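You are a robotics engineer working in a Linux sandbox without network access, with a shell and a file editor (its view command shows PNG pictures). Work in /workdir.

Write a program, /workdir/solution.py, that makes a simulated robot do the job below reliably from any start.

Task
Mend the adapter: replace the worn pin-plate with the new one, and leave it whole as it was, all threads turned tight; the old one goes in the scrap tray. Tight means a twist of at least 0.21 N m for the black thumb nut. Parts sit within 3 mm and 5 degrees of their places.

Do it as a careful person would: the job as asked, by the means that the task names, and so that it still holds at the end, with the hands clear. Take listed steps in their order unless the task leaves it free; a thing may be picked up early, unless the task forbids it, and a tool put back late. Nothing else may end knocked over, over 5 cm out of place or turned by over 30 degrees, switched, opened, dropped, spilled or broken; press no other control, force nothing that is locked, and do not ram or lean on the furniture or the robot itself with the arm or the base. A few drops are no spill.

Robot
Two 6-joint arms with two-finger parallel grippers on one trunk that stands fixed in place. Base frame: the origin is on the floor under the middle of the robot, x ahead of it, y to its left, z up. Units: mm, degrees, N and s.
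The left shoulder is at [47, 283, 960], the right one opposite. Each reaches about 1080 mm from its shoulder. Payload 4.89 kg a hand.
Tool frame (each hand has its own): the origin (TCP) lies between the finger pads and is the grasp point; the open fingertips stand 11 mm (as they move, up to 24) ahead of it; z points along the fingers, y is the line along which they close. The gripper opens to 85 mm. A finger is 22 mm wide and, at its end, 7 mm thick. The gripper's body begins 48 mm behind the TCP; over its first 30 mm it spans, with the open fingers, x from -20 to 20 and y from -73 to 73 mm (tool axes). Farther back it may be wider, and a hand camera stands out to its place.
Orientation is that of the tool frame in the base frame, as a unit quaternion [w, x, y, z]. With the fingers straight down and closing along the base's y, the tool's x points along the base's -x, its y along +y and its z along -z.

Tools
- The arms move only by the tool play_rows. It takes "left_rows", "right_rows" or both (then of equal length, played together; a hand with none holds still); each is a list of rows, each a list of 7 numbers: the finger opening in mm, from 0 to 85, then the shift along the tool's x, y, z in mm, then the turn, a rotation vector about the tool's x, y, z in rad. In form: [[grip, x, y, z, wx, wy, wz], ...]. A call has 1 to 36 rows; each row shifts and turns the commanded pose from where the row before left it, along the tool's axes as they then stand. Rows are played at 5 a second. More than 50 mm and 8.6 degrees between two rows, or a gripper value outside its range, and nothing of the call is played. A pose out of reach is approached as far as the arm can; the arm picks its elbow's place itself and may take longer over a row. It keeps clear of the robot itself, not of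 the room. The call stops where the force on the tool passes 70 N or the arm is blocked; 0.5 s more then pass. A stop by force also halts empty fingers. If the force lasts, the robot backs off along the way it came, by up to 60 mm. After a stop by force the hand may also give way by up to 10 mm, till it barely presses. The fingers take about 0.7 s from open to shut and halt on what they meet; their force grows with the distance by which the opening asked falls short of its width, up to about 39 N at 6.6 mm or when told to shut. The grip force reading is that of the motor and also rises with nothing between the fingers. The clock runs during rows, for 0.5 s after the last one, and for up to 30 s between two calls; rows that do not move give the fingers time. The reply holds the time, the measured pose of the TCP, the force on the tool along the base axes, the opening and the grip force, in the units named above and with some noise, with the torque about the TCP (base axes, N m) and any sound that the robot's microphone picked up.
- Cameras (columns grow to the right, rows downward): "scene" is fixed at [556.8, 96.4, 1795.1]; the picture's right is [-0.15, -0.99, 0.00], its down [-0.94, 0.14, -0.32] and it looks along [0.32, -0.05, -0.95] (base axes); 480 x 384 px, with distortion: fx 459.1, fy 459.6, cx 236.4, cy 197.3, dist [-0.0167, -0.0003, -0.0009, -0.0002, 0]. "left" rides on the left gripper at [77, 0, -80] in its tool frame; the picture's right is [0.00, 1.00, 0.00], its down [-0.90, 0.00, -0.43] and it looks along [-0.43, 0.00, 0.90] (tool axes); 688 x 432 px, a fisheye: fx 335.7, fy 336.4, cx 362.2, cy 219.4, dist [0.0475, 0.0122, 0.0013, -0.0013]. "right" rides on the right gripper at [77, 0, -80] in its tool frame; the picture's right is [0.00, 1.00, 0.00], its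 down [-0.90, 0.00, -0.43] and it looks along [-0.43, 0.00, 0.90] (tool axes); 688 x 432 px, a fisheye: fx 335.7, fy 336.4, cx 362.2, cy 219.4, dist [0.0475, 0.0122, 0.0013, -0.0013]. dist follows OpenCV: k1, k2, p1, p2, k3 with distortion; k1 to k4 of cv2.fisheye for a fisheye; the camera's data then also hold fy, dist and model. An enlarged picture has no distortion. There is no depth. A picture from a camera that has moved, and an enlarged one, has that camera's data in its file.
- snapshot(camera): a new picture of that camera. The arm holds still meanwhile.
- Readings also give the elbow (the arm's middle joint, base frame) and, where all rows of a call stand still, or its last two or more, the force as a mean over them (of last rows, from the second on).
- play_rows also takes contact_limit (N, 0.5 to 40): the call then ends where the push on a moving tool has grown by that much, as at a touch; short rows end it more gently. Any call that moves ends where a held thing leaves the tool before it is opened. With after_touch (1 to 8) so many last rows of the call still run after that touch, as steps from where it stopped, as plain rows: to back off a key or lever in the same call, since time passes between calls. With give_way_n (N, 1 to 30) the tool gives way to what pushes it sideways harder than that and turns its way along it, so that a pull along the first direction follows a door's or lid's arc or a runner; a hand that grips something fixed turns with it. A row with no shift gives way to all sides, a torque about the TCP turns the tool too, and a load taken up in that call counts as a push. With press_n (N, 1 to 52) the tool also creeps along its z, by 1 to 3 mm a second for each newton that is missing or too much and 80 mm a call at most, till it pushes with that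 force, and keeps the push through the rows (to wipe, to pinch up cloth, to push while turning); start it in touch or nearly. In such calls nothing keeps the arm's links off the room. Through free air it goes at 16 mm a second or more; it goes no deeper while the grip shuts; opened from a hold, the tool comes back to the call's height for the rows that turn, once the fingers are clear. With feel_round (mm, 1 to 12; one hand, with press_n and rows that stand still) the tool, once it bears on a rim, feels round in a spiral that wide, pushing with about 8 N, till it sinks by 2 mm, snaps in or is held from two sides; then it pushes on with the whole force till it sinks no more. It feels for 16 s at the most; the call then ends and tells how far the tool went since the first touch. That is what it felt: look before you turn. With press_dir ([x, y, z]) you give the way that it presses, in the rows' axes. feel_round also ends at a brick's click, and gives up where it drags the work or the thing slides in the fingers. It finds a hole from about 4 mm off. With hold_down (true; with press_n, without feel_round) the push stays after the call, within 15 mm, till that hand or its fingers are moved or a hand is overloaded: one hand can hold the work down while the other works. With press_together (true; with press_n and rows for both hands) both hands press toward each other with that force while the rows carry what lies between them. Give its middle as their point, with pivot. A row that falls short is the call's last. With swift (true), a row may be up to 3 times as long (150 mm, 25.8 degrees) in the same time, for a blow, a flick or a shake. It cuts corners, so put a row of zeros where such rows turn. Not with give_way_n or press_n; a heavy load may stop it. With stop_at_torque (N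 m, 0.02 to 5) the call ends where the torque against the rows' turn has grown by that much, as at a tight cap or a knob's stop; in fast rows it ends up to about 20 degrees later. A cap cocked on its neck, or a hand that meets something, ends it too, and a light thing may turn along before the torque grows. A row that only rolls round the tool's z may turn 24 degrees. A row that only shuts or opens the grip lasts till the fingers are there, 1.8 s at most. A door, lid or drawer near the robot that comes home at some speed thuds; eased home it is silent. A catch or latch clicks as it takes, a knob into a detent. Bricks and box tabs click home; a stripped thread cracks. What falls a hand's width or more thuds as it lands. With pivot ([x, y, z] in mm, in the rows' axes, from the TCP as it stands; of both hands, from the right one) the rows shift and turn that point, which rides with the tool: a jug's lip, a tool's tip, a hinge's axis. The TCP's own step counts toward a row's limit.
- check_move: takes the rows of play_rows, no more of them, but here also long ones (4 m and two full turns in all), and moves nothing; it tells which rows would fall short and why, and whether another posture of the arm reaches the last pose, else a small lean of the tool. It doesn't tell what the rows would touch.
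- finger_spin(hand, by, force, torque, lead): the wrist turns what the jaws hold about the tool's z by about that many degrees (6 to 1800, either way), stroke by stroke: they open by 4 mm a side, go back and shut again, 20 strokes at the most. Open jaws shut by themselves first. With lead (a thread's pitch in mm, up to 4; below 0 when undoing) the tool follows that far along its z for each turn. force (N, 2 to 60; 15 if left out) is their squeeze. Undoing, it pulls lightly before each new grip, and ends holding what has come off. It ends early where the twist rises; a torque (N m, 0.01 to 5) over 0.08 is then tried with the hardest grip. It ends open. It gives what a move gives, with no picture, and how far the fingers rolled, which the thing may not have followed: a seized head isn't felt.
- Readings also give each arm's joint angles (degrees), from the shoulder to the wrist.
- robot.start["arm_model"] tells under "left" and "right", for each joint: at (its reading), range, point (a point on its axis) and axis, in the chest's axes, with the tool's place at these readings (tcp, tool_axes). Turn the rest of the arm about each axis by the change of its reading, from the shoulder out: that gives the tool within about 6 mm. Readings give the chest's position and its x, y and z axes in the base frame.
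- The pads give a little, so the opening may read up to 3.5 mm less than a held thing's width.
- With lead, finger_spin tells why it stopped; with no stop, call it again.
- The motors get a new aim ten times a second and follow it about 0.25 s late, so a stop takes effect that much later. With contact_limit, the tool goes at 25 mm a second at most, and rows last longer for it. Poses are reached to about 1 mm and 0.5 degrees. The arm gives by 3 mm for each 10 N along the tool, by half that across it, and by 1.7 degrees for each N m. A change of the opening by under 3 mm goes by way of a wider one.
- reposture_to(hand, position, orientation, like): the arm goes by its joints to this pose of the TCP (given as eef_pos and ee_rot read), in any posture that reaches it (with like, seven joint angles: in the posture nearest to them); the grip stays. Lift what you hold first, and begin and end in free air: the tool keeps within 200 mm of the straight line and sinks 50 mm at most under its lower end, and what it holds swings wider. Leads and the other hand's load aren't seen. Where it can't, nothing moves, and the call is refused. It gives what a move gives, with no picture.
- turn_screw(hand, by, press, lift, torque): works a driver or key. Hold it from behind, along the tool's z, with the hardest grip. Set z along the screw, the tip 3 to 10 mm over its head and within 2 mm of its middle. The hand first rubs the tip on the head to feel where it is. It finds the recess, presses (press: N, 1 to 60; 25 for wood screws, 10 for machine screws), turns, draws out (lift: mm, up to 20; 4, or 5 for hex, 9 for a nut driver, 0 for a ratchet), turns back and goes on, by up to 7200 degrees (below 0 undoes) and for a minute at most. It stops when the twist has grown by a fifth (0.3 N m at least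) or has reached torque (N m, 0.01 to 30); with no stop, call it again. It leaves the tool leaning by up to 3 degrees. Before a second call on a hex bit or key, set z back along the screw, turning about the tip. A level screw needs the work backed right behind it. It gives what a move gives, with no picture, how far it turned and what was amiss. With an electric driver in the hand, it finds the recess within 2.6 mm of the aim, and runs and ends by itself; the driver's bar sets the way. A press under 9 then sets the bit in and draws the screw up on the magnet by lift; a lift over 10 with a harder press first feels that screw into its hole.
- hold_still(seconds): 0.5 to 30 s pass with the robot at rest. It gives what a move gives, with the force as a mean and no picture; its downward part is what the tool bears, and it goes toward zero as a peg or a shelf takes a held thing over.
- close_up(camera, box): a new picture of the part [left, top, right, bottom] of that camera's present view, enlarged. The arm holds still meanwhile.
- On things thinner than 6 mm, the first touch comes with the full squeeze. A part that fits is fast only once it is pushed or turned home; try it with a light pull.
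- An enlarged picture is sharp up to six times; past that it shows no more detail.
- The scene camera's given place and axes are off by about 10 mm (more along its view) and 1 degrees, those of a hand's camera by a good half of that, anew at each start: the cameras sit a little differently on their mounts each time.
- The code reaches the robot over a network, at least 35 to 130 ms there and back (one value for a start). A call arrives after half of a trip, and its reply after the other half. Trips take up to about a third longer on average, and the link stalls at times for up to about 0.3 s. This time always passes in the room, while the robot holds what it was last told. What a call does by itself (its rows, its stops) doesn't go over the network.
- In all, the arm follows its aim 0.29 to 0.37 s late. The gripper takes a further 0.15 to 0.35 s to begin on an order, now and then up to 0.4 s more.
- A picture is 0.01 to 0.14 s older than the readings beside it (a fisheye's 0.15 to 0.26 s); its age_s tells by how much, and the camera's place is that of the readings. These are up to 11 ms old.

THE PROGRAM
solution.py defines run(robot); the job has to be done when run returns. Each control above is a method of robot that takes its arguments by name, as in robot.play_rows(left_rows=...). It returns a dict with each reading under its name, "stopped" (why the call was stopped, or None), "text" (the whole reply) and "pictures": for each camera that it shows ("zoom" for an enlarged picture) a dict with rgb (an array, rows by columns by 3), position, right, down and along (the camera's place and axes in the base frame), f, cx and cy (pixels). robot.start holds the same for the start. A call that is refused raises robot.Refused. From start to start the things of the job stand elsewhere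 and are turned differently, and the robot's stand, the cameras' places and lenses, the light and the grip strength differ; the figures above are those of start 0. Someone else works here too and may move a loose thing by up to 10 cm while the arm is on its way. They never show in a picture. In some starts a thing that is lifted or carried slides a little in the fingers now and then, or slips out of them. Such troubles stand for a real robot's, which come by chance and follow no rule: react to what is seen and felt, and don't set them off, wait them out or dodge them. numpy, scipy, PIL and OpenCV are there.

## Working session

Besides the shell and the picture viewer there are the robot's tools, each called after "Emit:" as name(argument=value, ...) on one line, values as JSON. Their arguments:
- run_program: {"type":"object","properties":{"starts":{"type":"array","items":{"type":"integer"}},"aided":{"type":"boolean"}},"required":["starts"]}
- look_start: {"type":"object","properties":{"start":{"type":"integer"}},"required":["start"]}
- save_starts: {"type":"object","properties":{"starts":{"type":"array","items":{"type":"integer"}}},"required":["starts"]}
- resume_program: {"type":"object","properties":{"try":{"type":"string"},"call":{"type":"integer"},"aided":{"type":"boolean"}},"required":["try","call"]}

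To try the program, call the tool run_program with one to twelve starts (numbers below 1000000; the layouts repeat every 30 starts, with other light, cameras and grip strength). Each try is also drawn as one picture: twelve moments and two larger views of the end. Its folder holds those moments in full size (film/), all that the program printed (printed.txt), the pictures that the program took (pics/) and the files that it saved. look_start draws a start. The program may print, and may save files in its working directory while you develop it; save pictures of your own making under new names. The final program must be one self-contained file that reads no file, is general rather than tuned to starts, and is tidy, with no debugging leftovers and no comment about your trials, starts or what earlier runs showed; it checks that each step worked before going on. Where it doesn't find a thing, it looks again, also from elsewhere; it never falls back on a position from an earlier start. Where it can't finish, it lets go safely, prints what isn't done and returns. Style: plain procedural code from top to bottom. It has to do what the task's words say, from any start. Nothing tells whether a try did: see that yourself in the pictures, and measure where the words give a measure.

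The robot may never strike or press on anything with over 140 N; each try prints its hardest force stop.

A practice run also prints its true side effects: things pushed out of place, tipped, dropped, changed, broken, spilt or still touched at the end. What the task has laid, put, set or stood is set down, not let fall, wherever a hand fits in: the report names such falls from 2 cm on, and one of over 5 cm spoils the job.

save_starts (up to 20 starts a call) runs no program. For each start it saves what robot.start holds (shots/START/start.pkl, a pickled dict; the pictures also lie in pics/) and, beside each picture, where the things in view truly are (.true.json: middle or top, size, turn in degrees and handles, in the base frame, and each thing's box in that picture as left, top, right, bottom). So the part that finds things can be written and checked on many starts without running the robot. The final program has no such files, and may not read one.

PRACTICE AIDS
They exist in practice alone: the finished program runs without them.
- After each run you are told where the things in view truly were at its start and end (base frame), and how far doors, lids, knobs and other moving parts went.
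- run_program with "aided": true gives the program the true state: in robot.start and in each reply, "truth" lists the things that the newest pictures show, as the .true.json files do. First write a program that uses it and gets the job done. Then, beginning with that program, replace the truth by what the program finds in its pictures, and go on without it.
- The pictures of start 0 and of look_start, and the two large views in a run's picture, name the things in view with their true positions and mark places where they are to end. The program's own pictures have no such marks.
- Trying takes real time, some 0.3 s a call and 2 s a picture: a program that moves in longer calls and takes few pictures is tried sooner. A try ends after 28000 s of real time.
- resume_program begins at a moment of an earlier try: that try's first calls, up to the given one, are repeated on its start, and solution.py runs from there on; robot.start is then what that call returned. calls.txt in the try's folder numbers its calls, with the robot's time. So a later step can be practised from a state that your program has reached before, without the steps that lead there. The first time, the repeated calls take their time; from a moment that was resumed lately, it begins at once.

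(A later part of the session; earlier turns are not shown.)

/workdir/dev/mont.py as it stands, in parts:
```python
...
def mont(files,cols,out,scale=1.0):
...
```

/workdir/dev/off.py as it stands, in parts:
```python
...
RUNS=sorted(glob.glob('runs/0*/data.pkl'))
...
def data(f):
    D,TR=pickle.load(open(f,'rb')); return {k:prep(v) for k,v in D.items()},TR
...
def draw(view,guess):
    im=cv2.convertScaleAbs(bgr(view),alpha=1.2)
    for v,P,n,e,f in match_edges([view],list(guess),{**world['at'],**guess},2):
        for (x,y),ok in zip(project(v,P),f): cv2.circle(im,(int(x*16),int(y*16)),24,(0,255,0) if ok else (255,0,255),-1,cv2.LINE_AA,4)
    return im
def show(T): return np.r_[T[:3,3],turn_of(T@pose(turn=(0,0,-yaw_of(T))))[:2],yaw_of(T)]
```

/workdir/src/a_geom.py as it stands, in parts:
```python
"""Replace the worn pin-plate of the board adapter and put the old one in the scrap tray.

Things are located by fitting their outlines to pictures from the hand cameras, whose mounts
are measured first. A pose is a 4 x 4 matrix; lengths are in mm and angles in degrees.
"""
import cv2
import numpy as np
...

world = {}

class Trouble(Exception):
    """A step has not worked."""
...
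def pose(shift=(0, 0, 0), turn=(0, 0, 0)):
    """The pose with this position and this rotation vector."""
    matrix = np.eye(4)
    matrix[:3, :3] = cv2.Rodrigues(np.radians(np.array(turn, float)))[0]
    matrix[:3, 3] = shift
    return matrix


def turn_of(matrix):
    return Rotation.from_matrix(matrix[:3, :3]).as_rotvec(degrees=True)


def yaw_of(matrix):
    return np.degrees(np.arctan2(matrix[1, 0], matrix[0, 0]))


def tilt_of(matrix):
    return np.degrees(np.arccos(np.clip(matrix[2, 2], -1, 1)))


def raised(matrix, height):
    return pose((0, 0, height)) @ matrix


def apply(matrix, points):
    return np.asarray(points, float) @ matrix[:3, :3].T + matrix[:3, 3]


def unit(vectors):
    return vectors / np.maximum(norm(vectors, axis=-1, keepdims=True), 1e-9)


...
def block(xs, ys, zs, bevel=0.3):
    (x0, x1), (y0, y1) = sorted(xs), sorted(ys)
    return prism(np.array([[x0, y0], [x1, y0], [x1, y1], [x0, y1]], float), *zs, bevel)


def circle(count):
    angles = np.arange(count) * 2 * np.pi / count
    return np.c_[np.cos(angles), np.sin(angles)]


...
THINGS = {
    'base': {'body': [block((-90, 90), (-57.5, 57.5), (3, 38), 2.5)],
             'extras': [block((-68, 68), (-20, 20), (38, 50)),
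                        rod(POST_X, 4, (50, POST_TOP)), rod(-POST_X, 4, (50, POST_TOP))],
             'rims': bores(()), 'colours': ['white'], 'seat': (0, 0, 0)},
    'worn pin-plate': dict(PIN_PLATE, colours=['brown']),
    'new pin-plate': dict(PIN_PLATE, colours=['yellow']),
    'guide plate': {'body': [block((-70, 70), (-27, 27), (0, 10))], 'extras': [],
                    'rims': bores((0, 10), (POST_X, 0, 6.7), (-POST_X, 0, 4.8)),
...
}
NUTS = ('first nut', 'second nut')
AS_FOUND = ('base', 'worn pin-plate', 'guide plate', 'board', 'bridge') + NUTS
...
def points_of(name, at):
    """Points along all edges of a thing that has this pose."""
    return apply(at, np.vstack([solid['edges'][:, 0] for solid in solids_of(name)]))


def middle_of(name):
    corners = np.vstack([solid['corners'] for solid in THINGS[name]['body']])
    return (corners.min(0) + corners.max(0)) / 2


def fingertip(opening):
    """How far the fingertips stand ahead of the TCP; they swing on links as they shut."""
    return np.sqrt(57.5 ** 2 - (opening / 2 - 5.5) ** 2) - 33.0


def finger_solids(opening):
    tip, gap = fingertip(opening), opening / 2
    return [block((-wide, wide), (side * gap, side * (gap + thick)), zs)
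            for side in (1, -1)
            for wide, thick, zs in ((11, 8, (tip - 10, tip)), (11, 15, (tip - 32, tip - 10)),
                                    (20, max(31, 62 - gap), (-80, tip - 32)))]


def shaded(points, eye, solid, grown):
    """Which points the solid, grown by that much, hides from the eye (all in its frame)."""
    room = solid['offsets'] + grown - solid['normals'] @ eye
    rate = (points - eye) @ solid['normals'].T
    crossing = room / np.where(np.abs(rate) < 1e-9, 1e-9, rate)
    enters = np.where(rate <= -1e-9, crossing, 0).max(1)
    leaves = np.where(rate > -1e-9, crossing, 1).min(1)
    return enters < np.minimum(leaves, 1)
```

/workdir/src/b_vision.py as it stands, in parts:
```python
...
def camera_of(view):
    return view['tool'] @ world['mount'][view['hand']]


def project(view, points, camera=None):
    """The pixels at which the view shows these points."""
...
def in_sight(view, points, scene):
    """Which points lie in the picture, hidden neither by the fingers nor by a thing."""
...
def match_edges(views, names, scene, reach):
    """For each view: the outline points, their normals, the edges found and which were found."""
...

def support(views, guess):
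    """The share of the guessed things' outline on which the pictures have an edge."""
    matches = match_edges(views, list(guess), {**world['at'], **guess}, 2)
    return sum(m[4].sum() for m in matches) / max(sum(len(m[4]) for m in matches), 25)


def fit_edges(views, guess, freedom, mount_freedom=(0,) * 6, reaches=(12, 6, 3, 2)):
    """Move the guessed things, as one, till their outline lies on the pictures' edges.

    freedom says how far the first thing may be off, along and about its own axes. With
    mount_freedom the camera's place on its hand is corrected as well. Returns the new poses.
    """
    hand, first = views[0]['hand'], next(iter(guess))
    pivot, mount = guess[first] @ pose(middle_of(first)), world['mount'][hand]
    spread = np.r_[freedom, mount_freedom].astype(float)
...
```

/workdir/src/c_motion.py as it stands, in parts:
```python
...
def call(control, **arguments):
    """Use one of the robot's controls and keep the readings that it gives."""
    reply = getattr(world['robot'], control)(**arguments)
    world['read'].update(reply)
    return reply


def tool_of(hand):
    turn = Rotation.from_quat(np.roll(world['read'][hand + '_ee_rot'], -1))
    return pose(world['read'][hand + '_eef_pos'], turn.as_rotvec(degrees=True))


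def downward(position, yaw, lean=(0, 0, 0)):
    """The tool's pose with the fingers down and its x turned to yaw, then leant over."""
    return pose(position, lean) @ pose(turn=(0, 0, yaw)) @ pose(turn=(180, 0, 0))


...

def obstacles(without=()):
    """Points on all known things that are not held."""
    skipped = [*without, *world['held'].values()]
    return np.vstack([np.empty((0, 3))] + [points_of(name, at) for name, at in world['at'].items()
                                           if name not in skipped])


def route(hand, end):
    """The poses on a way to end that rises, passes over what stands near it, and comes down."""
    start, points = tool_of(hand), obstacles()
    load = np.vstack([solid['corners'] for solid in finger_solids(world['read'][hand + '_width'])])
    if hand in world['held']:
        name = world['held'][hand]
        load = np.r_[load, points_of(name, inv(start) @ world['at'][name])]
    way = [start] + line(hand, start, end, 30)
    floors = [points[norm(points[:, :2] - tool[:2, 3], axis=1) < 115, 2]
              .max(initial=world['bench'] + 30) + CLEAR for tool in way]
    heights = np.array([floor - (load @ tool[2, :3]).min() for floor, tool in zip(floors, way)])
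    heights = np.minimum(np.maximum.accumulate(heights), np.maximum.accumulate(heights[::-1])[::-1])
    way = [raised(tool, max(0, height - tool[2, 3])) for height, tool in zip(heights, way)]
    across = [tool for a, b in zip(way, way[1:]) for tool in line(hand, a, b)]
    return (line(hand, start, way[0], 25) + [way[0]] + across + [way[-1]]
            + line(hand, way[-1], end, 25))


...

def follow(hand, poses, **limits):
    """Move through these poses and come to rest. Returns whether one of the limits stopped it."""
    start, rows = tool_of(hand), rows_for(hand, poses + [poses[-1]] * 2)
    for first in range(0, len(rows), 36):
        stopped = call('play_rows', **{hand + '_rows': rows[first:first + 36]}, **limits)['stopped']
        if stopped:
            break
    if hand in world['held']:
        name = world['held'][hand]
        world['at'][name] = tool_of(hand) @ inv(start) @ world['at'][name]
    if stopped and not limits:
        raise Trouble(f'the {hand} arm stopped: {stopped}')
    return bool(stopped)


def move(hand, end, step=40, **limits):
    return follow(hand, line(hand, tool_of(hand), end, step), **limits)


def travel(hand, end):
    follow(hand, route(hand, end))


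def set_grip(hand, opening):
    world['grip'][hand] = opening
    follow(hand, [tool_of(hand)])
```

View /workdir/dev/m1.png

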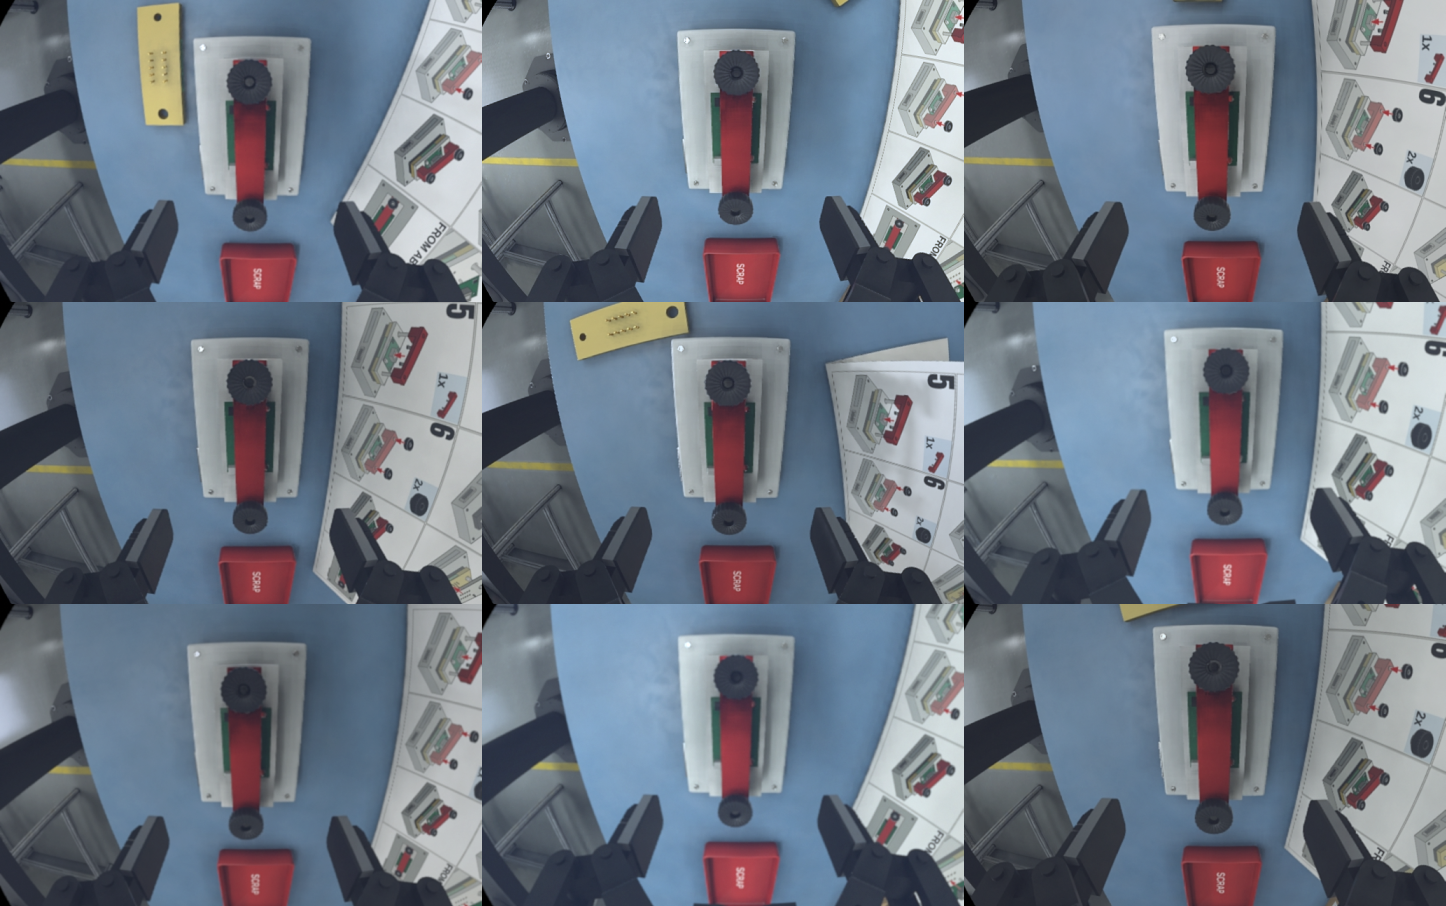

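```bash
cd /workdir; python - <<'E'
s=open('src/a_geom.py').read()
a=s.index("HANDS = "); b=s.index("world = {}")
s=s[:a]+'''WORKER, HELPER = 'left', 'right'    # the hand on the adapter's side, and that on the tray's
RESTS = {WORKER: (600, 380, 1080), HELPER: (550, -380, 1080)}
LOOKOUTS = {WORKER: ((780, 250), (780, 50), (780, 480), (640, 250)),
            HELPER: ((800, -200), (740, -20), (640, -200))}
BENCH_GUESS = 740.0      # usual bench height; the real one is measured
POST_X = 56.0            # the posts stand this far from the adapter's middle
POST_TOP = 115.0
THREAD = 7.0             # how far a nut runs on its thread
PITCH = 1.25
WRIST = 167.0            # how far the wrist is rolled either way
TWIST_AIM = 0.32         # N m
TWIST_ENOUGH = 0.25      # N m: the 0.21 asked for, and the sensor's noise
CLEAR = 10.0             # kept over other things on the way
HOVER = 25.0             # the last look before a grip is taken from this much higher
GOOD_FIT = 0.6           # share of a thing's outline that a picture has to confirm

# The least and the most of hue, saturation and brightness, once the bench has its usual colour.
BENCH_COLOUR = (105, 126, 150)
COLOURS = {'bench': ((195, 0.19, 75), (232, 0.5, 400)), 'white': ((-60, 0, 95), (300, 0.17, 400)),
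           'red': ((-20, 0.42, 50), (6, 1, 400)), 'brown': ((4, 0.18, 45), (38, 0.7, 400)),
           'yellow': ((39, 0.25, 90), (70, 1, 400)), 'green': ((120, 0.22, 40), (185, 1, 400)),
           'black': ((-60, 0, 0), (300, 0.29, 92))}
CELL = 2.5               # the size of a cell in the map of the bench
MAP = np.dstack(np.meshgrid(np.arange(450, 1150, CELL), np.arange(-500, 800, CELL)))

'''+s[b:]
a=s.index("def finger_solids"); b=s.index("def shaded")
s=s[:b]+'''def depth_in(solid, points):
    """How deep the deepest of the points lies in the solid; below zero if all are outside."""
    return (solid['offsets'] - points @ solid['normals'].T).min(1).max()


'''+s[b:]
s=s.rstrip()+'''


def apart(one, other):
    return norm(one[:3, 3] - other[:3, 3])


def seat_of(name, carrier='base'):
    """Where a part belongs, going by a part that lies under it in the adapter."""
    return world['at'][carrier] @ pose(np.subtract(THINGS[name]['seat'], THINGS[carrier]['seat']))


def sits_on(name, carrier='base'):
    return ('seat' in THINGS[name] and 'seat' in THINGS[carrier]
            and THINGS[name]['seat'][2] > THINGS[carrier]['seat'][2]
            and apart(world['at'][name], seat_of(name, carrier)) < THREAD + 2)


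def with_riders(name, at):
    """The poses of a thing and of all that sits on it, once it has this pose."""
    if name not in world['at']:
        return {name: at}
    shift = at @ inv(world['at'][name])
    return {name: at, **{rider: shift @ place for rider, place in world['at'].items()
                         if sits_on(rider, name)}}


'''
s=s.replace("NUTS = (","CAMERA_BODY = block((20, 110), (-30, 30), (-130, -55))\nNUTS = (")
open('src/a_geom.py','w').write(s)

s=open('src/b_vision.py').read()
a=s.index("def support"); b=s.index("def fit_edges")
s=s[:a]+'''def support(views, guess):
    """The share of the guessed outline that lies on edges, in the direction where it is least."""
    expected, confirmed = np.eye(2) * 2, np.zeros((2, 2))
    for _, _, normals, _, found in match_edges(views, list(guess), {**world['at'], **guess}, 2):
        expected += normals.T @ normals
        confirmed += normals[found].T @ normals[found]
    return np.linalg.eigvals(inv(expected) @ confirmed).real.min()


'''+s[b:]
s=s.rstrip()+'''


def best_fit(view, guesses, freedom):
    """The support and the poses of whichever guess can be brought to fit the picture best."""
    fits = [fit_edges([view], guess, freedom, reaches=reaches)
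            for guess in guesses for reaches in ((6, 3, 2), (28, 20, 12, 6, 3, 2))]
    return max(((support([view], fit), fit) for fit in fits), key=lambda pair: pair[0],
               default=(0, {}))


'''
open('src/b_vision.py','w').write(s)

s=open('src/c_motion.py').read()
a=s.index("def obstacles"); b=s.index("def route")
s=s[:a]+'''def obstacles(name):
    """Points on all known things but this one and its riders."""
    skipped = with_riders(name, np.eye(4))
    return np.vstack([np.empty((0, 3))] + [points_of(other, at) for other, at in world['at'].items()
                                           if other not in skipped])


'''+s[b:]
s=s.replace("start, points = tool_of(hand), obstacles()","start, name = tool_of(hand), world['held'].get(hand)\n    points = obstacles(name)")
s=s.replace("""    if hand in world['held']:
        name = world['held'][hand]
        load =""","""    if name:
        load =""")
s=s.replace("""        world['at'][name] = tool_of(hand) @ inv(start) @ world['at'][name]
""","""        world['at'].update(with_riders(name, tool_of(hand) @ inv(start) @ world['at'][name]))
        if not grips(hand, name):
            del world['held'][hand]
            raise Trouble(f'the {name} has slipped out of the fingers')
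""")
s=s.replace('''def follow(''','''def grips(hand, name):
    """Whether the fingers stand as far apart as the thing is wide."""
    return -4 < world['read'][hand + '_width'] - THINGS[name]['hold'][0] < 2.5


def follow(''')
s=s.rstrip()+'''


def align(hand, goal):
    """Nudge the tool till its readings agree with the goal; the joints have some play."""
    for _ in range(6):
        miss = inv(tool_of(hand)) @ goal
        if norm(miss[:3, 3] * [1, 1, 0.4]) < 0.4 and norm(turn_of(miss) * [0.5, 0.5, 1]) < 0.4:
            break
        move(hand, goal, 10)


def lower(hand, depth, step, force=3):
    """Go straight down by this depth, or till a touch. Returns whether there was one."""
    return move(hand, raised(tool_of(hand), -depth), step, contact_limit=force)


def roll(hand, angle, pitch=0.0, about=(0, 0, 0), **limits):
    """Turn round a line along the tool's z, following a thread of that pitch."""
    axis = tool_of(hand) @ pose(about)
    turns = np.linspace(0, angle, int(abs(angle) / 23.9) + 2)[1:]
    return follow(hand, [axis @ pose((0, 0, pitch * turn / 360), (0, 0, turn)) @ inv(pose(about))
                         for turn in turns], **limits)


def wrist_of(hand):
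    """How far the wrist is rolled from its middle, in the sense that tightens."""
    arm = world['read']['arm_model'][hand]
    sense = np.sign(np.dot(arm['axis'][-1], arm['tool_axes'][2]))
    return sense * world['read'][hand + '_joint angles'][-1]


'''
open('src/c_motion.py','w').write(s)
E
cat > src/d_find.py <<'E'
# ---------------------------------------------------------------- finding things

def view_from(hand, picture):
    return dict(picture, hand=hand, tool=tool_of(hand),
                fingers=finger_solids(world['read'][hand + '_width']),
                smooth=cv2.GaussianBlur(picture['rgb'].astype(np.float32) / 120, (0, 0), 0.9))


def close_view(hand, name):
    """An enlarged picture of the place where a thing is thought to be."""
    lens = dict(world['lens'][hand], hand=hand, tool=tool_of(hand))
    size = np.array(lens['rgb'].shape[1::-1])
    pixels = np.clip(project(lens, points_of(name, world['at'][name])), 0, size)
    half = np.clip(np.ptp(pixels, axis=0).max() / 2 + 25, 90, size.min() / 2)
    middle = np.clip((pixels.min(0) + pixels.max(0)) / 2, half, size - half)
    box = np.r_[middle - half, middle + half].round().astype(int).tolist()
    return view_from(hand, call('close_up', camera=hand, box=box)['pictures']['zoom'])


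def wide_view(hand):
    """A whole picture from the hand. It also renews the map of where the bench is bare."""
    view = view_from(hand, call('snapshot', camera=hand)['pictures'][hand])
    if hand not in world['gain']:
        above_fingers = view['smooth'][:len(view['smooth']) * 2 // 3]
        world['gain'][hand] = np.float32(BENCH_COLOUR) / np.median(above_fingers, axis=(0, 1))
    bare, seen = colour_map(view, ['bench'], world['bench'], world['at'])
    world['bare'][seen] = bare[seen]
    return view


def colour_map(view, colours, height, scene):
    """Where the map, laid out at this height, has one of the colours; and where it is seen."""
    points = np.dstack([MAP, np.full(MAP.shape[:2], height)]).reshape(-1, 3)
    pixels = project(view, points).reshape(MAP.shape).astype(np.float32)
    flat = cv2.remap(view['smooth'], pixels, None, cv2.INTER_LINEAR) * world['gain'][view['hand']]
    shades = cv2.cvtColor(flat, cv2.COLOR_RGB2HSV)
    shades[..., 0] = (shades[..., 0] + 60) % 360 - 60
    seen = unit(camera_of(view)[:3, 3] - points)[:, 2] > 0.4
    seen[seen] = in_sight(view, points[seen], scene)
    seen = seen.reshape(MAP.shape[:2])
    return seen & np.any([cv2.inRange(shades, *np.float32(COLOURS[colour])) for colour in colours],
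                         axis=0), seen


def footprint(name, turned, margin):
    """The cells that a thing covers, turned so and with this margin, round its middle."""
    corners = np.vstack([solid['corners'] for solid in THINGS[name]['body']])
    outline = apply(turned, corners - middle_of(name))[:, :2] / CELL
    half = int(np.abs(outline).max() + margin / CELL) + 2
    outside = np.ones((2 * half + 1, 2 * half + 1), np.uint8)
    cv2.fillConvexPoly(outside, cv2.convexHull((outline + half).round().astype(np.int32)), 0)
    return np.float32(cv2.distanceTransform(outside, cv2.DIST_L2, 5) <= margin / CELL)


def sightings(view, name):
    """Rough poses at which the picture has a patch of the thing's colour and shape."""
    riders, middle = with_riders(name, np.eye(4)), middle_of(name)
    others = {other: at for other, at in world['at'].items() if other not in riders}
    height = world['bench'] + middle[2]
    patches = np.float32(colour_map(view, THINGS[name]['colours'], height, others)[0])
    turns = [pose(turn=(0, 0, yaw)) for yaw in range(0, 180, 180 if name in NUTS else 5)]
    scores = []
    for turned in turns:
        inner, outer = footprint(name, turned, 0), footprint(name, turned, 12)
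        within, near = cv2.filter2D(patches, -1, inner), cv2.filter2D(patches, -1, outer)
        scores.append(within / inner.sum() - (near - within) / (outer.sum() - inner.sum()))
    scores, found = np.array(scores), []
    while scores.max() > 0.25 and len(found) < 3:
        turn, row, column = np.unravel_index(scores.argmax(), scores.shape)
        found.append(pose((*MAP[row, column], height)) @ turns[turn] @ pose(-middle))
        scores[:, norm(MAP - MAP[row, column], axis=2) < 40] = 0
    return found


def either_way(name, at):
    """The thing with its riders at this pose and, unless both ends are alike, turned round."""
    yaws = (0,) if name in NUTS + ('bridge', 'scrap tray') else (0, 180)
    return [with_riders(name, at @ pose(turn=(0, 0, yaw))) for yaw in yaws]


def spot(view, name):
    """Look for a thing in a whole picture and note its pose. Returns whether it is there."""
    before = world['at'].get(name, np.eye(4))
    guesses = [with_riders(name, at @ pose(turn=(0, 0, 180 * (at[:3, 0] @ before[:3, 0] < 0))))
               for at in sightings(view, name)]
    quality, fit = best_fit(view, guesses, (15, 15, 0, 0, 0, 8 * (name not in NUTS)))
    if quality > GOOD_FIT:
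        world['at'].update(fit)
    return quality > GOOD_FIT


def confirm(hand, name):
    """Measure a thing that should lie where it was last seen. Returns whether it does."""
    at = world['at'][name]
    loose = name != 'base' and not sits_on(name)
    guesses = either_way(name, at) if loose else [with_riders(name, at)]
    quality, fit = best_fit(close_view(hand, name), guesses, (8, 8, 0, 0, 0, 5 * (name not in NUTS)))
    if quality > GOOD_FIT:
        world['at'].update(fit)
    return quality > GOOD_FIT


def lookouts(hand):
    return [downward((x, y, world['bench'] + 290), 180) for x, y in LOOKOUTS[hand]]


def find(hand, name):
    """Locate a thing: where it was last seen, else anywhere in sight, else from elsewhere."""
    if name in world['at'] and (confirm(hand, name) or spot(wide_view(hand), name)):
        return
    for lookout in lookouts(hand):
        travel(hand, lookout)
        if spot(wide_view(hand), name):
            return
    raise Trouble(f'the {name} is nowhere to be seen')


def hover(hand, name, place):
    """Go to the tool pose that place() gives for a thing, till a look from there bears it out."""
    for _ in range(5):
        travel(hand, place())
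        find(hand, name)
        miss = inv(tool_of(hand)) @ place()
        if norm(miss[:3, 3]) < 8 and norm(turn_of(miss)) < 8:
            return
    raise Trouble(f'the hand does not get over the {name}')


def calibrate(hand, names):
    """Find these things, stacked as one, and measure the camera's mount on views all round them."""
    def stack(at):
        return {name: at @ pose(THINGS[name].get('seat', (0, 0, 0))) for name in names}

    first, given, play = names[0], world['mount'][hand], (6, 6, 6, 1, 1, 1)
    for lookout in lookouts(hand):
        travel(hand, lookout)
        for at in sightings(wide_view(hand), first)[:1]:
            world['at'].update(stack(at))
            wide, close = [], []
            for yaw, lean in ((90, 0), (180, 0), (180, 30), (270, 0)):
                over = downward(apply(at, (0, 0, 60)), yaw) @ pose(turn=(0, -lean, 0))
                travel(hand, over @ pose((0, 0, -130)))
                wide.append(view_from(hand, call('snapshot', camera=hand)['pictures'][hand]))
                close.append(close_view(hand, first))
            at = fit_edges(wide, stack(at), (20, 20, 0, 0, 0, 10), play, (24, 16, 12, 8, 4))[first]
            fit = max(stack(at), stack(at @ pose(turn=(0, 0, 180))),
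                      key=lambda guess: support(close, guess))
            fit = fit_edges(close, fit, (20, 20, 3 * (hand == WORKER), 0, 0, 10), play, (6, 4, 3, 2))
            if support(close, fit) > GOOD_FIT + 0.15:
                world['at'].update(fit)
                world['bench'] = fit[first][2, 3]
                return
            world['mount'][hand] = given
    raise Trouble(f'the {first} is nowhere to be seen')


def free_cells(name, turned, hands, margin):
    """Where the thing, turned so, has this much bare bench round it and these hands reach it."""
    taken = np.float32(~world['bare'])
    riders = with_riders(name, turned)
    for other, at in world['at'].items():
        if other not in riders:
            cells = ((points_of(other, at)[:, :2] - MAP[0, 0]) / CELL).round().astype(np.int32)
            cv2.fillConvexPoly(taken, cv2.convexHull(cells), 1)
    free = cv2.filter2D(taken, -1, footprint(name, turned, margin)) < 5
    for hand in hands:
        free &= norm(MAP - world['read']['arm_model'][hand]['point'][0][:2], axis=2) < 865
    return free


E
cat > src/e_handle.py <<'E'
# ---------------------------------------------------------------- taking and placing

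def opening_for(name):
    return THINGS[name]['hold'][0] + 11


def best_grip(hand, name):
    """The tool pose for taking a thing: upright over its middle, if room and reach allow."""
    at, (width, foot, _) = world['at'][name], THINGS[name]['hold']
    points, solids = obstacles(name), finger_solids(opening_for(name)) + [CAMERA_BODY]
    points = points[np.argsort(norm(points - at[:3, 3], axis=1))[:2000]]
    yaws = np.arange(0, 360, 30) - yaw_of(at) if name in NUTS else (0, 180)
    shifts = (0,) if name in NUTS + ('board',) or sits_on(name) else (0, 20, -20, 40, -40, 58, -58)
    choices = []
    for yaw, shift, lean, lift in product(yaws, shifts, (0, 20, -20), (2, 6)):
        tip = downward((shift, 0, foot + lift + 11 * abs(np.sin(np.radians(lean)))), yaw)
        tool = at @ tip @ pose(turn=(0, lean, 0)) @ pose((0, 0, -fingertip(width)))
        squeeze = max(depth_in(solid, apply(inv(tool), points)) for solid in solids) + 1.5
        wrist = abs(yaw_of(tool) % 360 - 170)
        choices.append((200 * max(squeeze, 0) + abs(shift) + 3 * abs(lean) + 18 * lift
                        + wrist / 20, tool))
    for _, tool in sorted(choices, key=lambda choice: choice[0])[:40]:
        if reaches(hand, raised(tool, HOVER if sits_on(name) else 50)):
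            return tool
    raise Trouble(f'the {name} is out of reach')


def close_on(hand, name):
    set_grip(hand, 0)
    if not grips(hand, name):
        release(hand, name)
        raise Trouble(f'the fingers have missed the {name}')


def release(hand, name):
    """Open the fingers and draw them up."""
    world['held'].pop(hand, None)
    set_grip(hand, opening_for(name))
    move(hand, raised(tool_of(hand), HOVER), 10)


def reach_round(hand, name):
    """Bring the open fingers down on both sides of a thing."""
    world['grip'][hand] = opening_for(name)
    if sits_on(name):
        hover(hand, 'base', lambda: raised(best_grip(hand, name), HOVER))
    hover(hand, name, lambda: raised(best_grip(hand, name), HOVER))
    grip = best_grip(hand, name)
    align(hand, raised(grip, HOVER - 5))
    if move(hand, grip, 3, contact_limit=4) and apart(tool_of(hand), grip) > 2.5:
        release(hand, name)
        raise Trouble(f'the fingers have met something over the {name}')
    align(hand, grip)


def take(hand, name):
    """Grip a thing and lift it clear; a nut on its thread is turned off first."""
    reach_round(hand, name)
    seated = sits_on(name)
    if seated and name in NUTS:
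        unscrew(hand, name)
    else:
        close_on(hand, name)
    world['held'][hand] = name
    if seated:
        rise = height_over(name, seat_of(name)) - THINGS[name]['entry'] - 3
        if lower(hand, rise, 5, 8):
            lower(hand, height_over(name, seat_of(name)), 2)
            release(hand, name)
            raise Trouble(f'the {name} has stuck on the posts')


def height_over(name, place):
    return world['at'][name][2, 3] - place[2, 3]


def measure_held(hand):
    """See how the held thing sits in the fingers; it may have slid or swung between the pads."""
    name, tool = world['held'][hand], tool_of(hand)
    at = world['at'][name]
    if name in NUTS:
        at = at @ pose(turn=(0, 0, yaw_of(inv(at) @ tool)))
    view = close_view(hand, name)
    freedom = (6, 1, 3, 0, 0, 0) if name in NUTS else (6, 1, 3, 0.3, 3, 1.5)
    quality, fit = best_fit(view, [with_riders(name, at)], freedom)
    if quality < GOOD_FIT + 0.15:
        pads = tool @ pose((0, 0, fingertip(THINGS[name]['hold'][0]) - 5))
        guesses = [with_riders(name, pads @ pose((slide, 0, sag), (0, swing, 0)) @ inv(pads) @ at)
                   for slide, sag, swing in product((0, 8, -8), (0, 5), (0, 10, -10))]
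        quality, fit = best_fit(view, guesses, (6, 1, 3, 0.3, 8, freedom[5]))
    if quality < GOOD_FIT:
        raise Trouble(f'the {name} cannot be made out in the fingers')
    world['at'].update(fit)


def tool_for(hand, place):
    """The tool pose that brings the held thing to this place."""
    return place @ inv(world['at'][world['held'][hand]]) @ tool_of(hand)


def touch_down(hand, place):
    """Lower the held thing till it bears. Returns whether that is at the place's height."""
    name = world['held'][hand]
    for _ in range(4):
        height = height_over(name, place)
        touched = lower(hand, height - 4, 4) if height > 6 else lower(hand, height + 4, 1)
        if touched and height_over(name, place) < 1.5:
            return True
        if touched:
            sideways = np.multiply(world['read'][hand + '_ft_force'], (0.15, 0.15, 0))
            move(hand, pose(sideways + (0, 0, 3)) @ tool_of(hand))
    return False


def set_down(hand, place):
    name = world['held'][hand]
    move(hand, tool_for(hand, raised(place, height_over(name, place))), 10)
    if not touch_down(hand, place):
        raise Trouble(f'the {name} has not come to rest at the right height')
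    release(hand, name)
    world['at'].update(with_riders(name, place))


def park(hand, name, hands=(WORKER,)):
    """Set the held thing down on bare bench near the adapter, where these hands reach it."""
    near = world['at']['base'][:2, 3] + ((-150, -150) if HELPER in hands else (-130, 150))
    heading = 180 if name in NUTS else 90
    turned = pose(turn=(0, 0, heading + yaw_of(world['at'][name]) - yaw_of(tool_of(hand))))
    for margin, lookout in zip((50, 50, 42, 35), cycle(lookouts(hand))):
        free = free_cells(name, turned, hands, margin)
        if not free.any():
            travel(hand, lookout)
            wide_view(hand)
            continue
        cell = tuple(np.argwhere(free)[norm(MAP[free] - near, axis=1).argmin()])
        place = pose((*MAP[cell], world['bench'])) @ turned
        travel(hand, tool_for(hand, raised(place, 40)))
        measure_held(hand)
        wide_view(hand)
        if free_cells(name, turned, hands, margin - 20)[cell]:
            set_down(hand, place)
            return
    raise Trouble(f'there is no room on the bench for the {name}')


def pass_on(hand, name):
    """Lay the held thing where the other hand can take it."""
    park(hand, name, (WORKER, HELPER))


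def scrap(hand, name):
    """Lay the held thing on the floor of the scrap tray."""
    def place():
        ways = [world['at']['scrap tray'] @ pose((0, 0, 4), (0, 0, yaw)) for yaw in (0, 180)]
        return max(ways, key=lambda way: way[:3, 0] @ world['at'][name][:3, 0])

    hover(hand, 'scrap tray', lambda: tool_for(hand, raised(place(), 42)))
    measure_held(hand)
    set_down(hand, place())
    move(hand, raised(tool_of(hand), 80))
    if not confirm(hand, name):
        raise Trouble(f'the {name} is not seen in the scrap tray')


def over_seat(name, height):
    """The pose of a part this far over its seat; a nut keeps the yaw that it has."""
    seat = raised(seat_of(name), height)
    return pose(seat[:3, 3], (0, 0, yaw_of(world['at'][name]))) if name in NUTS else seat


def thread_on(hand, name):
    """Bring the held part over the posts and down till their tips are in its holes."""
    entry = THINGS[name]['entry']
    held = inv(world['at'][name]) @ tool_of(hand)
    if abs(held[0, 3]) > 25 or tilt_of(held) < 172:
        park(hand, name)
        take(hand, name)
    for aside in ((0, 0), (0, 0), *circle(4)):
        hover(hand, 'base', lambda: tool_for(hand, over_seat(name, entry + CLEAR)))
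        if name in NUTS:
            roll(hand, -WRIST - wrist_of(hand))
        measure_held(hand)
        align(hand, tool_for(hand, pose((*aside, 0)) @ over_seat(name, entry + 2.5)))
        lower(hand, 9, 1)
        if height_over(name, seat_of(name)) < entry - 2.3:
            return
    raise Trouble(f'the {name} does not go onto the posts')


def fit(hand, name):
    """Put the held part in its place on the adapter."""
    thread_on(hand, name)
    if name in NUTS:
        screw_down(hand, name)
    elif not touch_down(hand, seat_of(name)):
        raise Trouble(f'the {name} does not go down to its seat')
    release(hand, name)
    world['at'].update(with_riders(name, seat_of(name)))
    if not confirm(hand, name) or apart(world['at'][name], seat_of(name)) > 2.5:
        raise Trouble(f'the {name} is not seen on its seat')


# ---------------------------------------------------------------- the nuts

def new_stroke(hand, name, wrist, height):
    """Let go of a nut that is this far up its thread, roll the wrist to there and grip anew."""
    width, foot, _ = THINGS[name]['hold']
    world['at'][name] = raised(seat_of(name), height)
    set_grip(hand, opening_for(name))
    roll(hand, wrist - wrist_of(hand))
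    middle = apply(world['at'][name], (0, 0, foot + 2 + fingertip(width)))
    move(hand, downward(middle, yaw_of(tool_of(hand))))
    close_on(hand, name)


def on_thread(hand):
    """Whether the gripped nut resists a light pull."""
    start = tool_of(hand)
    move(hand, raised(start, 3))
    pull = -world['read'][hand + '_ft_force'][2]
    if pull > 2:
        move(hand, raised(tool_of(hand), -3))
    return pull > 2


def unscrew(hand, name):
    """Turn a nut off its thread, stroke by stroke, and keep it in the fingers."""
    lead = PITCH * 2 * WRIST / 360
    for stroke in range(14):
        height = min(stroke * lead, THREAD)
        new_stroke(hand, name, WRIST, height)
        if roll(hand, -2 * WRIST, PITCH, stop_at_torque=0.8):
            break
        if height + lead > THREAD and not on_thread(hand):
            world['at'][name] = raised(seat_of(name), height + lead + 3)
            return
    release(hand, name)
    raise Trouble(f'the {name} does not come off')


def twist(hand):
    """The torque with which the gripped nut resists tightening, as a mean of some readings."""
    return np.mean([call('hold_still', seconds=0.5)[hand + '_moment'][2] for _ in range(3)])


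def screw_down(hand, name):
    """Start the held nut on its thread, run it down and turn it tight."""
    height = THREAD
    middle = (inv(tool_of(hand)) @ world['at'][name])[:3, 3]
    for stroke in range(14):
        start = wrist_of(hand)
        stopped = roll(hand, WRIST - start, PITCH, middle * (stroke == 0), stop_at_torque=0.12)
        height = max(height - PITCH * (wrist_of(hand) - start) / 360, 0)
        if stroke == 0:
            if not on_thread(hand):
                raise Trouble(f'the {name} has not caught its thread')
            del world['held'][hand]
        if stopped and height < 2.5 and tighten(hand, name):
            return
        new_stroke(hand, name, -WRIST, height)
    release(hand, name)
    raise Trouble(f'the {name} does not get tight')


def tighten(hand, name):
    """Turn a nut that has come down on, in small steps. Returns whether it is tight."""
    if wrist_of(hand) > WRIST - 70:
        new_stroke(hand, name, 0, 0)
    reached = twist(hand)
    for _ in range(12):
        if reached > TWIST_AIM:
            break
        roll(hand, 5, PITCH)
        reached = twist(hand)
    print(f'The {name} takes {reached:.2f} N m.')
    return reached > TWIST_ENOUGH


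E
cat > src/f_job.py <<'E'
# ---------------------------------------------------------------- the job

def begin(robot):
    world.update(robot=robot, read=dict(robot.start), at={}, held={}, gain={}, mount={},
                 grip={WORKER: 85, HELPER: 85}, lens=robot.start['pictures'],
                 bench=BENCH_GUESS, bare=np.zeros(MAP.shape[:2], bool))
    for hand in (WORKER, HELPER):
        camera = np.eye(4)
        camera[:3] = np.transpose([world['lens'][hand][key]
                                   for key in ('right', 'down', 'along', 'position')])
        mount = inv(tool_of(hand)) @ camera
        world['mount'][hand] = pose(mount[:3, 3], turn_of(mount))


def rest(hand):
    travel(hand, downward(RESTS[hand], 180))


def survey():
    """Find the adapter and the new pin-plate, and see where the bench is bare."""
    rest(HELPER)
    calibrate(WORKER, AS_FOUND)
    travel(WORKER, lookouts(WORKER)[1])
    spot(wide_view(WORKER), 'scrap tray')
    find(WORKER, 'new pin-plate')


def bring(hand, name, put):
    """Take a thing and put it in the given way; after a mishap, go on from where things are."""
    for _ in range(6):
        try:
            if hand not in world['held']:
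                take(hand, name)
            put(hand, name)
            return
        except Trouble as trouble:
            print(f'Trying again: {trouble}.')
    raise Trouble(f'the {name} could not be put in place')


def run(robot):
    begin(robot)
    survey()
    for name in NUTS + ('bridge', 'guide plate'):
        bring(WORKER, name, park)
    bring(WORKER, 'worn pin-plate', pass_on)
    for name in ('new pin-plate', 'guide plate', 'bridge') + NUTS[::-1]:
        bring(WORKER, name, fit)
    rest(WORKER)
    calibrate(HELPER, ('scrap tray',))
    bring(HELPER, 'worn pin-plate', scrap)
    rest(HELPER)
    print('Done.')
E
sed -i 's/^import cv2$/from itertools import cycle, product\n\nimport cv2/' src/a_geom.py
cat > dev/t4.py <<'E'
exec(open('dev/off.py').read())
MM=pickle.load(open('dev/mounts.pkl','rb'))
def nominal(p):
    C=np.eye(4); C[:3]=np.c_[p['right'],p['down'],p['along'],p['position']]; M=inv(p['tool'])@C; return pose(M[:3,3],turn_of(M))
ims=[]
for f in RUNS:
    D,TR=data(f); world['mount']={h:nominal(D['start'+h]) for h in ('left','right')}; world['at']={}
    world['gain']={'left':np.float32(BENCH_COLOUR)/np.median(D['s1']['smooth'][:288],axis=(0,1)),'right':np.float32(BENCH_COLOUR)/np.median(D['r0']['smooth'][:288],axis=(0,1))}
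    c=TR['red hold-down bridge']['centre']; t=time.time()
    s=[(show(a)[[0,1,5]]-[c[0],c[1],90]).round() for k in ('s1','s2') for a in sightings(D[k],'base')[:1]]
    print(f[14:16],*s,'%.1fs'%(time.time()-t),end=' ')
    world['mount']['left'],g=MM[f][0]['left'],MM[f][1]; world['at']=dict(g)
    n=TR['pin-plate']; t=time.time(); ok=spot(D['s1'],'new pin-plate'); print(ok,show(world['at']['new pin-plate'])[[0,1,5]]-[*n['centre'][:2],n['yaw']],'%.1fs'%(time.time()-t),end=' ')
    for gs in either_way('new pin-plate',world['at']['new pin-plate']):
        q,ft=best_fit(D['nz'],[gs],(8,8,0,0,0,5)); print('%.2f'%q,show(ft['new pin-plate'])[[0,1,5]]-[*n['centre'][:2],n['yaw']],end=' ')
    print(spot(D['s2'],'scrap tray'),end=' ')
    bare,seen=colour_map(D['s1'],['bench'],740,world['at']); b2,s2=colour_map(D['s2'],['bench'],740,world['at']); b2[seen]=bare[seen]
    world['bare']=b2; fr=free_cells('x' and 'worn pin-plate',pose(turn=(0,0,90)),(),50)
    ims.append(np.uint8(np.dstack([b2*255,fr*255,(seen|s2)*100])))
    # right
    at=sightings(D['r0'],'scrap tray')[0]; W=[D['r%d'%k] for k in range(4)]; V=[D['r%dz'%k] for k in range(4)]
    g=fit_edges(W,{'scrap tray':at},(20,20,0,0,0,10),(6,6,6,1,1,1),(24,16,12,8,4)); g=fit_edges(V,g,(20,20,0,0,0,10),(6,6,6,1,1,1),(6,4,3,2))
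    print(show(g['scrap tray'])[[0,1,5]]-[*TR['scrap tray']['centre'][:2],90],'%.2f'%support(V,g))
mont(ims,5,'dev/m1.png',0.9)
E
python dev/t4.py
```

```text
16 [258.  40.  70.] [-292. -358.    0.] 1.4s True [ 1.06 -1.81  0.56] 1.3s 0.72 [0.13 0.5  0.54] 0.97 [   0.13    0.47 -179.46] True [-0.22 -0.82  0.06] 0.77
18 [262. 135. -90.] [-8.  2.  0.] 1.3s True [  -0.69    0.28 -180.1 ] 1.5s 0.97 [   0.45   -0.61 -180.2 ] 0.74 [ 0.46 -0.61 -0.2 ] True [ 1.03 -1.61  0.43] 0.73
2/ [182. 118. -85.] [140.  75.   0.] 1.3s True [ 1.75 -0.71 -0.16] 1.4s 0.78 [-0.01  0.62 -0.18] 0.91 [  -0.01    0.61 -180.18] True [ 0.75 -0.76  0.08] 0.80
3/ [158.  50.   0.] [ 2. -5.  0.] 1.3s True [-1.91 -0.33 -0.1 ] 1.3s 0.74 [-0.14  0.03  0.02] 0.96 [ -0.13   0.02 180.01] True [ 0.9  -0.7  -0.31] 0.81
4/ [208.  45. -70.] [172.  -2.  10.] 1.3s True [ -0.35  -1.36 180.27] 1.4s 0.97 [  0.39   0.4  180.37] 0.72 [0.4  0.4  0.37] True [ 0.66 -0.69 -0.19] 0.82
9/ [ 142. -535.  -90.] [-15.  10.   0.] 1.5s True [ -0.33   0.03 179.86] 1.7s 0.97 [  0.25   0.13 179.82] 0.71 [ 0.25  0.13 -0.18] True [ 0.75 -0.79  0.14] 0.78
10 [ 212. -575.  -90.] [ 250. -182.   -5.] 1.5s True [   0.95    0.96 -179.97] 1.6s 0.97 [   0.06   -0.26 -180.15] 0.71 [ 0.06 -0.26 -0.15] True [ 0.72 -1.52 -0.04] 0.81
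14 [-2.  0.  0.] [-200. -572.  -90.] 1.6s True [  -1.65    1.05 -179.72] 1.6s 0.93 [  -0.23   -0.27 -179.9 ] 0.73 [-0.08 -0.27  0.11] True [ 0.61 -0.66  0.08] 0.74
17 [158. 128.   0.] [ -65. -588.  -90.] 1.5s True [ -0.53  -0.25 180.04] 1.5s 0.97 [ -0.41  -0.04 180.06] 0.68 [-0.42 -0.04  0.06] True [ 0.72 -0.77  0.23] 0.82
25 [255.  98.  75.] [ 162. -552.  -80.] 1.5s True [  -0.84   -1.57 -180.77] 1.5s 0.97 [  -0.15    0.14 -180.82] 0.72 [-0.16  0.15 -0.82] True [ 0.51 -0.94  0.42] 0.81
```

View /workdir/dev/m1.png

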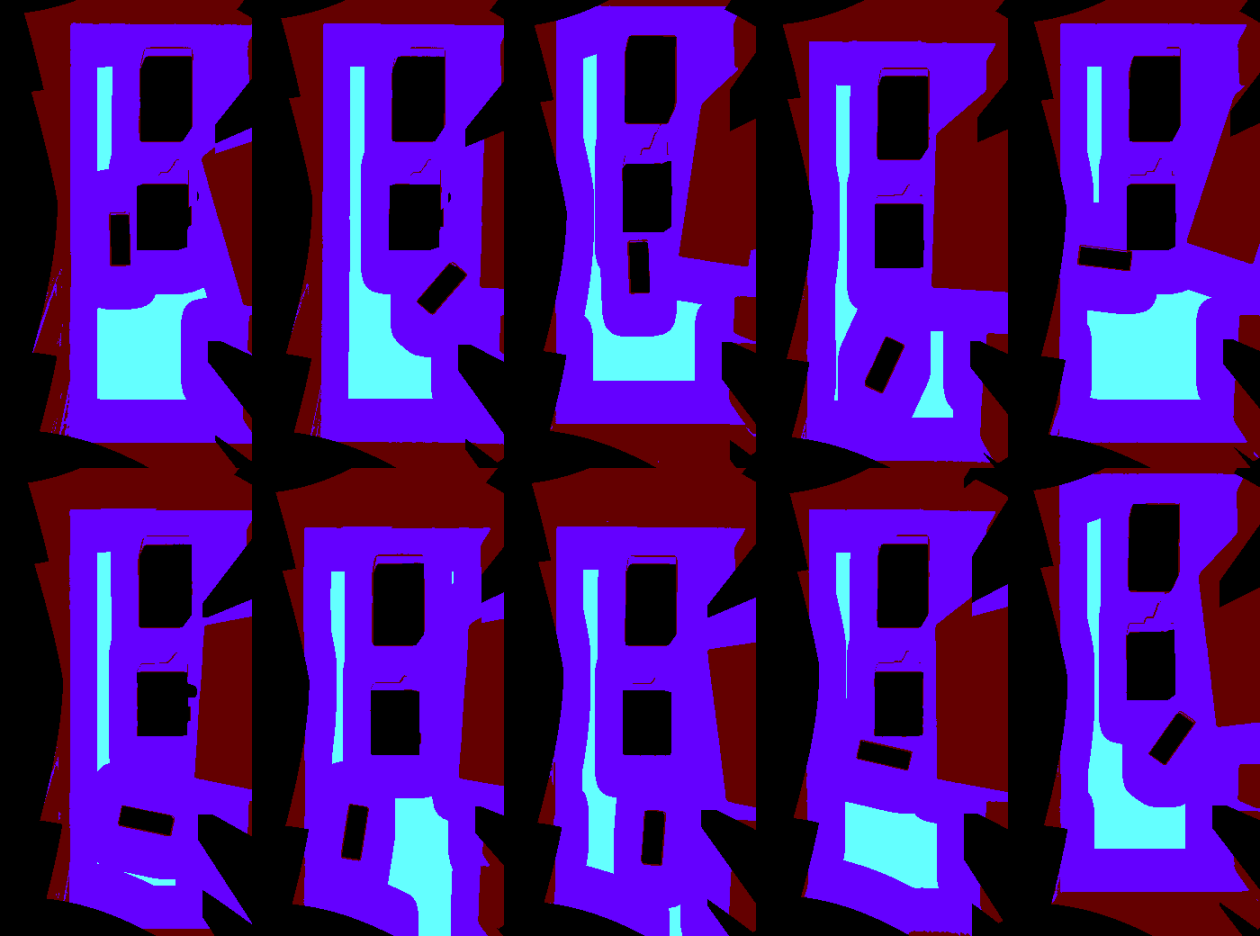

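```bash
cd /workdir; python - <<'E'
s=open('src/d_find.py').read()
a=s.index("def colour_map"); b=s.index("def footprint")
s=s[:a]+'''def flatten(view, height, scene):
    """The picture's hues laid out on the map at this height, and where the scene hides nothing."""
    points = np.dstack([MAP, np.full(MAP.shape[:2], height)]).reshape(-1, 3)
    pixels = project(view, points).reshape(MAP.shape).astype(np.float32)
    flat = cv2.remap(view['smooth'], pixels, None, cv2.INTER_LINEAR) * world['gain'][view['hand']]
    shades = cv2.cvtColor(flat, cv2.COLOR_RGB2HSV)
    shades[..., 0] = (shades[..., 0] + 60) % 360 - 60
    seen = unit(camera_of(view)[:3, 3] - points)[:, 2] > 0.4
    seen[seen] = in_sight(view, points[seen], scene)
    return shades, seen.reshape(MAP.shape[:2])


def coloured(shades, colours):
    return np.any([cv2.inRange(shades, *np.float32(COLOURS[colour])) for colour in colours], axis=0)


'''+s[b:]
s=s.replace('''    bare, seen = colour_map(view, ['bench'], world['bench'], world['at'])
    world['bare'][seen] = bare[seen]
''','''    shades, seen = flatten(view, world['bench'], world['at'])
    world['bare'][seen] = coloured(shades, ['bench'])[seen]
''')
s=s.replace('''    patches = np.float32(colour_map(view, THINGS[name]['colours'], height, others)[0])
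''','''    shades, seen = flatten(view, height, others)
    patches = np.float32(coloured(shades, THINGS[name]['colours']) & seen)
    ground = np.float32(np.where(seen, coloured(shades, ['bench']), 0.4)) + (1 - patches) / 4
''')
s=s.replace('''        inner, outer = footprint(name, turned, 0), footprint(name, turned, 12)
        within, near = cv2.filter2D(patches, -1, inner), cv2.filter2D(patches, -1, outer)
        scores.append(within / inner.sum() - (near - within) / (outer.sum() - inner.sum()))
''','''        inner, outer = footprint(name, turned, 0), footprint(name, turned, 15)
        ring = cv2.filter2D(ground, -1, outer) - cv2.filter2D(ground, -1, inner)
        scores.append(cv2.filter2D(patches, -1, inner / inner.sum())
                      * (ring / (outer.sum() - inner.sum())) ** 2)
''').replace("scores.max() > 0.25","scores.max() > 0.15")
s=s.replace("taken = np.float32(~world['bare'])","taken = cv2.morphologyEx(np.float32(~world['bare']), cv2.MORPH_OPEN, np.ones((3, 3)))")
open('src/d_find.py','w').write(s)
s=open('dev/t4.py').read()
a=s.index("    bare,seen="); b=s.index("    # right")
s=s[:a]+s[b:]
s=s.replace("mont(ims,5,'dev/m1.png',0.9)","mont([draw(v,g) for v in V[1:3]],2,'dev/m1.png',1)").replace("[:1]]","[:2]]")
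open('dev/t4.py','w').write(s)
E
python dev/t4.py | cut -c1-110
```

```text
16 [245. 180. -90.] [252. 140. -20.] [0. 0. 0.] [ 22. -42.  80.] 1.9s True [ 1.06 -1.81  0.56] 1.7s 0.72 [0.13
18 [262. 138. -90.] [262. 178. -90.] [-32.   2.   5.] [ -2. -30. -90.] 2.0s True [  -0.69    0.28 -180.1 ] 1.6
2/ [180. 118. -85.] [-25.  32. -90.] [  12. -550.   80.] [ 122. -552.   80.] 1.7s True [ 1.59 -0.62 -0.49] 1.6
3/ [155.  58.   0.] [-10.  28. -90.] [ -8. -38. -90.] [-32.  -5.   5.] 1.7s True [-1.91 -0.33 -0.1 ] 1.5s 0.74
4/ [205.  45. -75.] [195.  85. -75.] [ -8. -40. -90.] [170.   0.  10.] 1.8s True [ -0.35  -1.36 180.27] 1.7s 0
9/ [-30.  10. -15.] [-22.  50. -80.] [-30.   8.  15.] [-20. -32. -90.] 1.8s True [ -0.33   0.03 179.86] 1.6s 0
10 [-10.  30. -90.] [ 30.  30. -90.] [ 15. -45.  80.] [-20.  -2. -20.] 1.8s True [   0.95    0.96 -179.97] 1.6
14 [-2.  0.  0.] [-42.   0.  -5.] [-5.  0.  0.] [  0. -40.  80.] 2.0s True [  -1.65    1.05 -179.72] 1.7s 0.93
17 [-18.  38. -80.] [150. 140. -10.] [-18. -35.  85.] [-45.  -2.   5.] 1.8s True [ -0.53  -0.25 180.04] 1.6s 0
25 [-25.  32. -90.] [ 15.  32. -90.] [  -2. -555.  -80.] [ 112. -555.  -80.] 1.8s True [  -0.84   -1.57 -180.7
```

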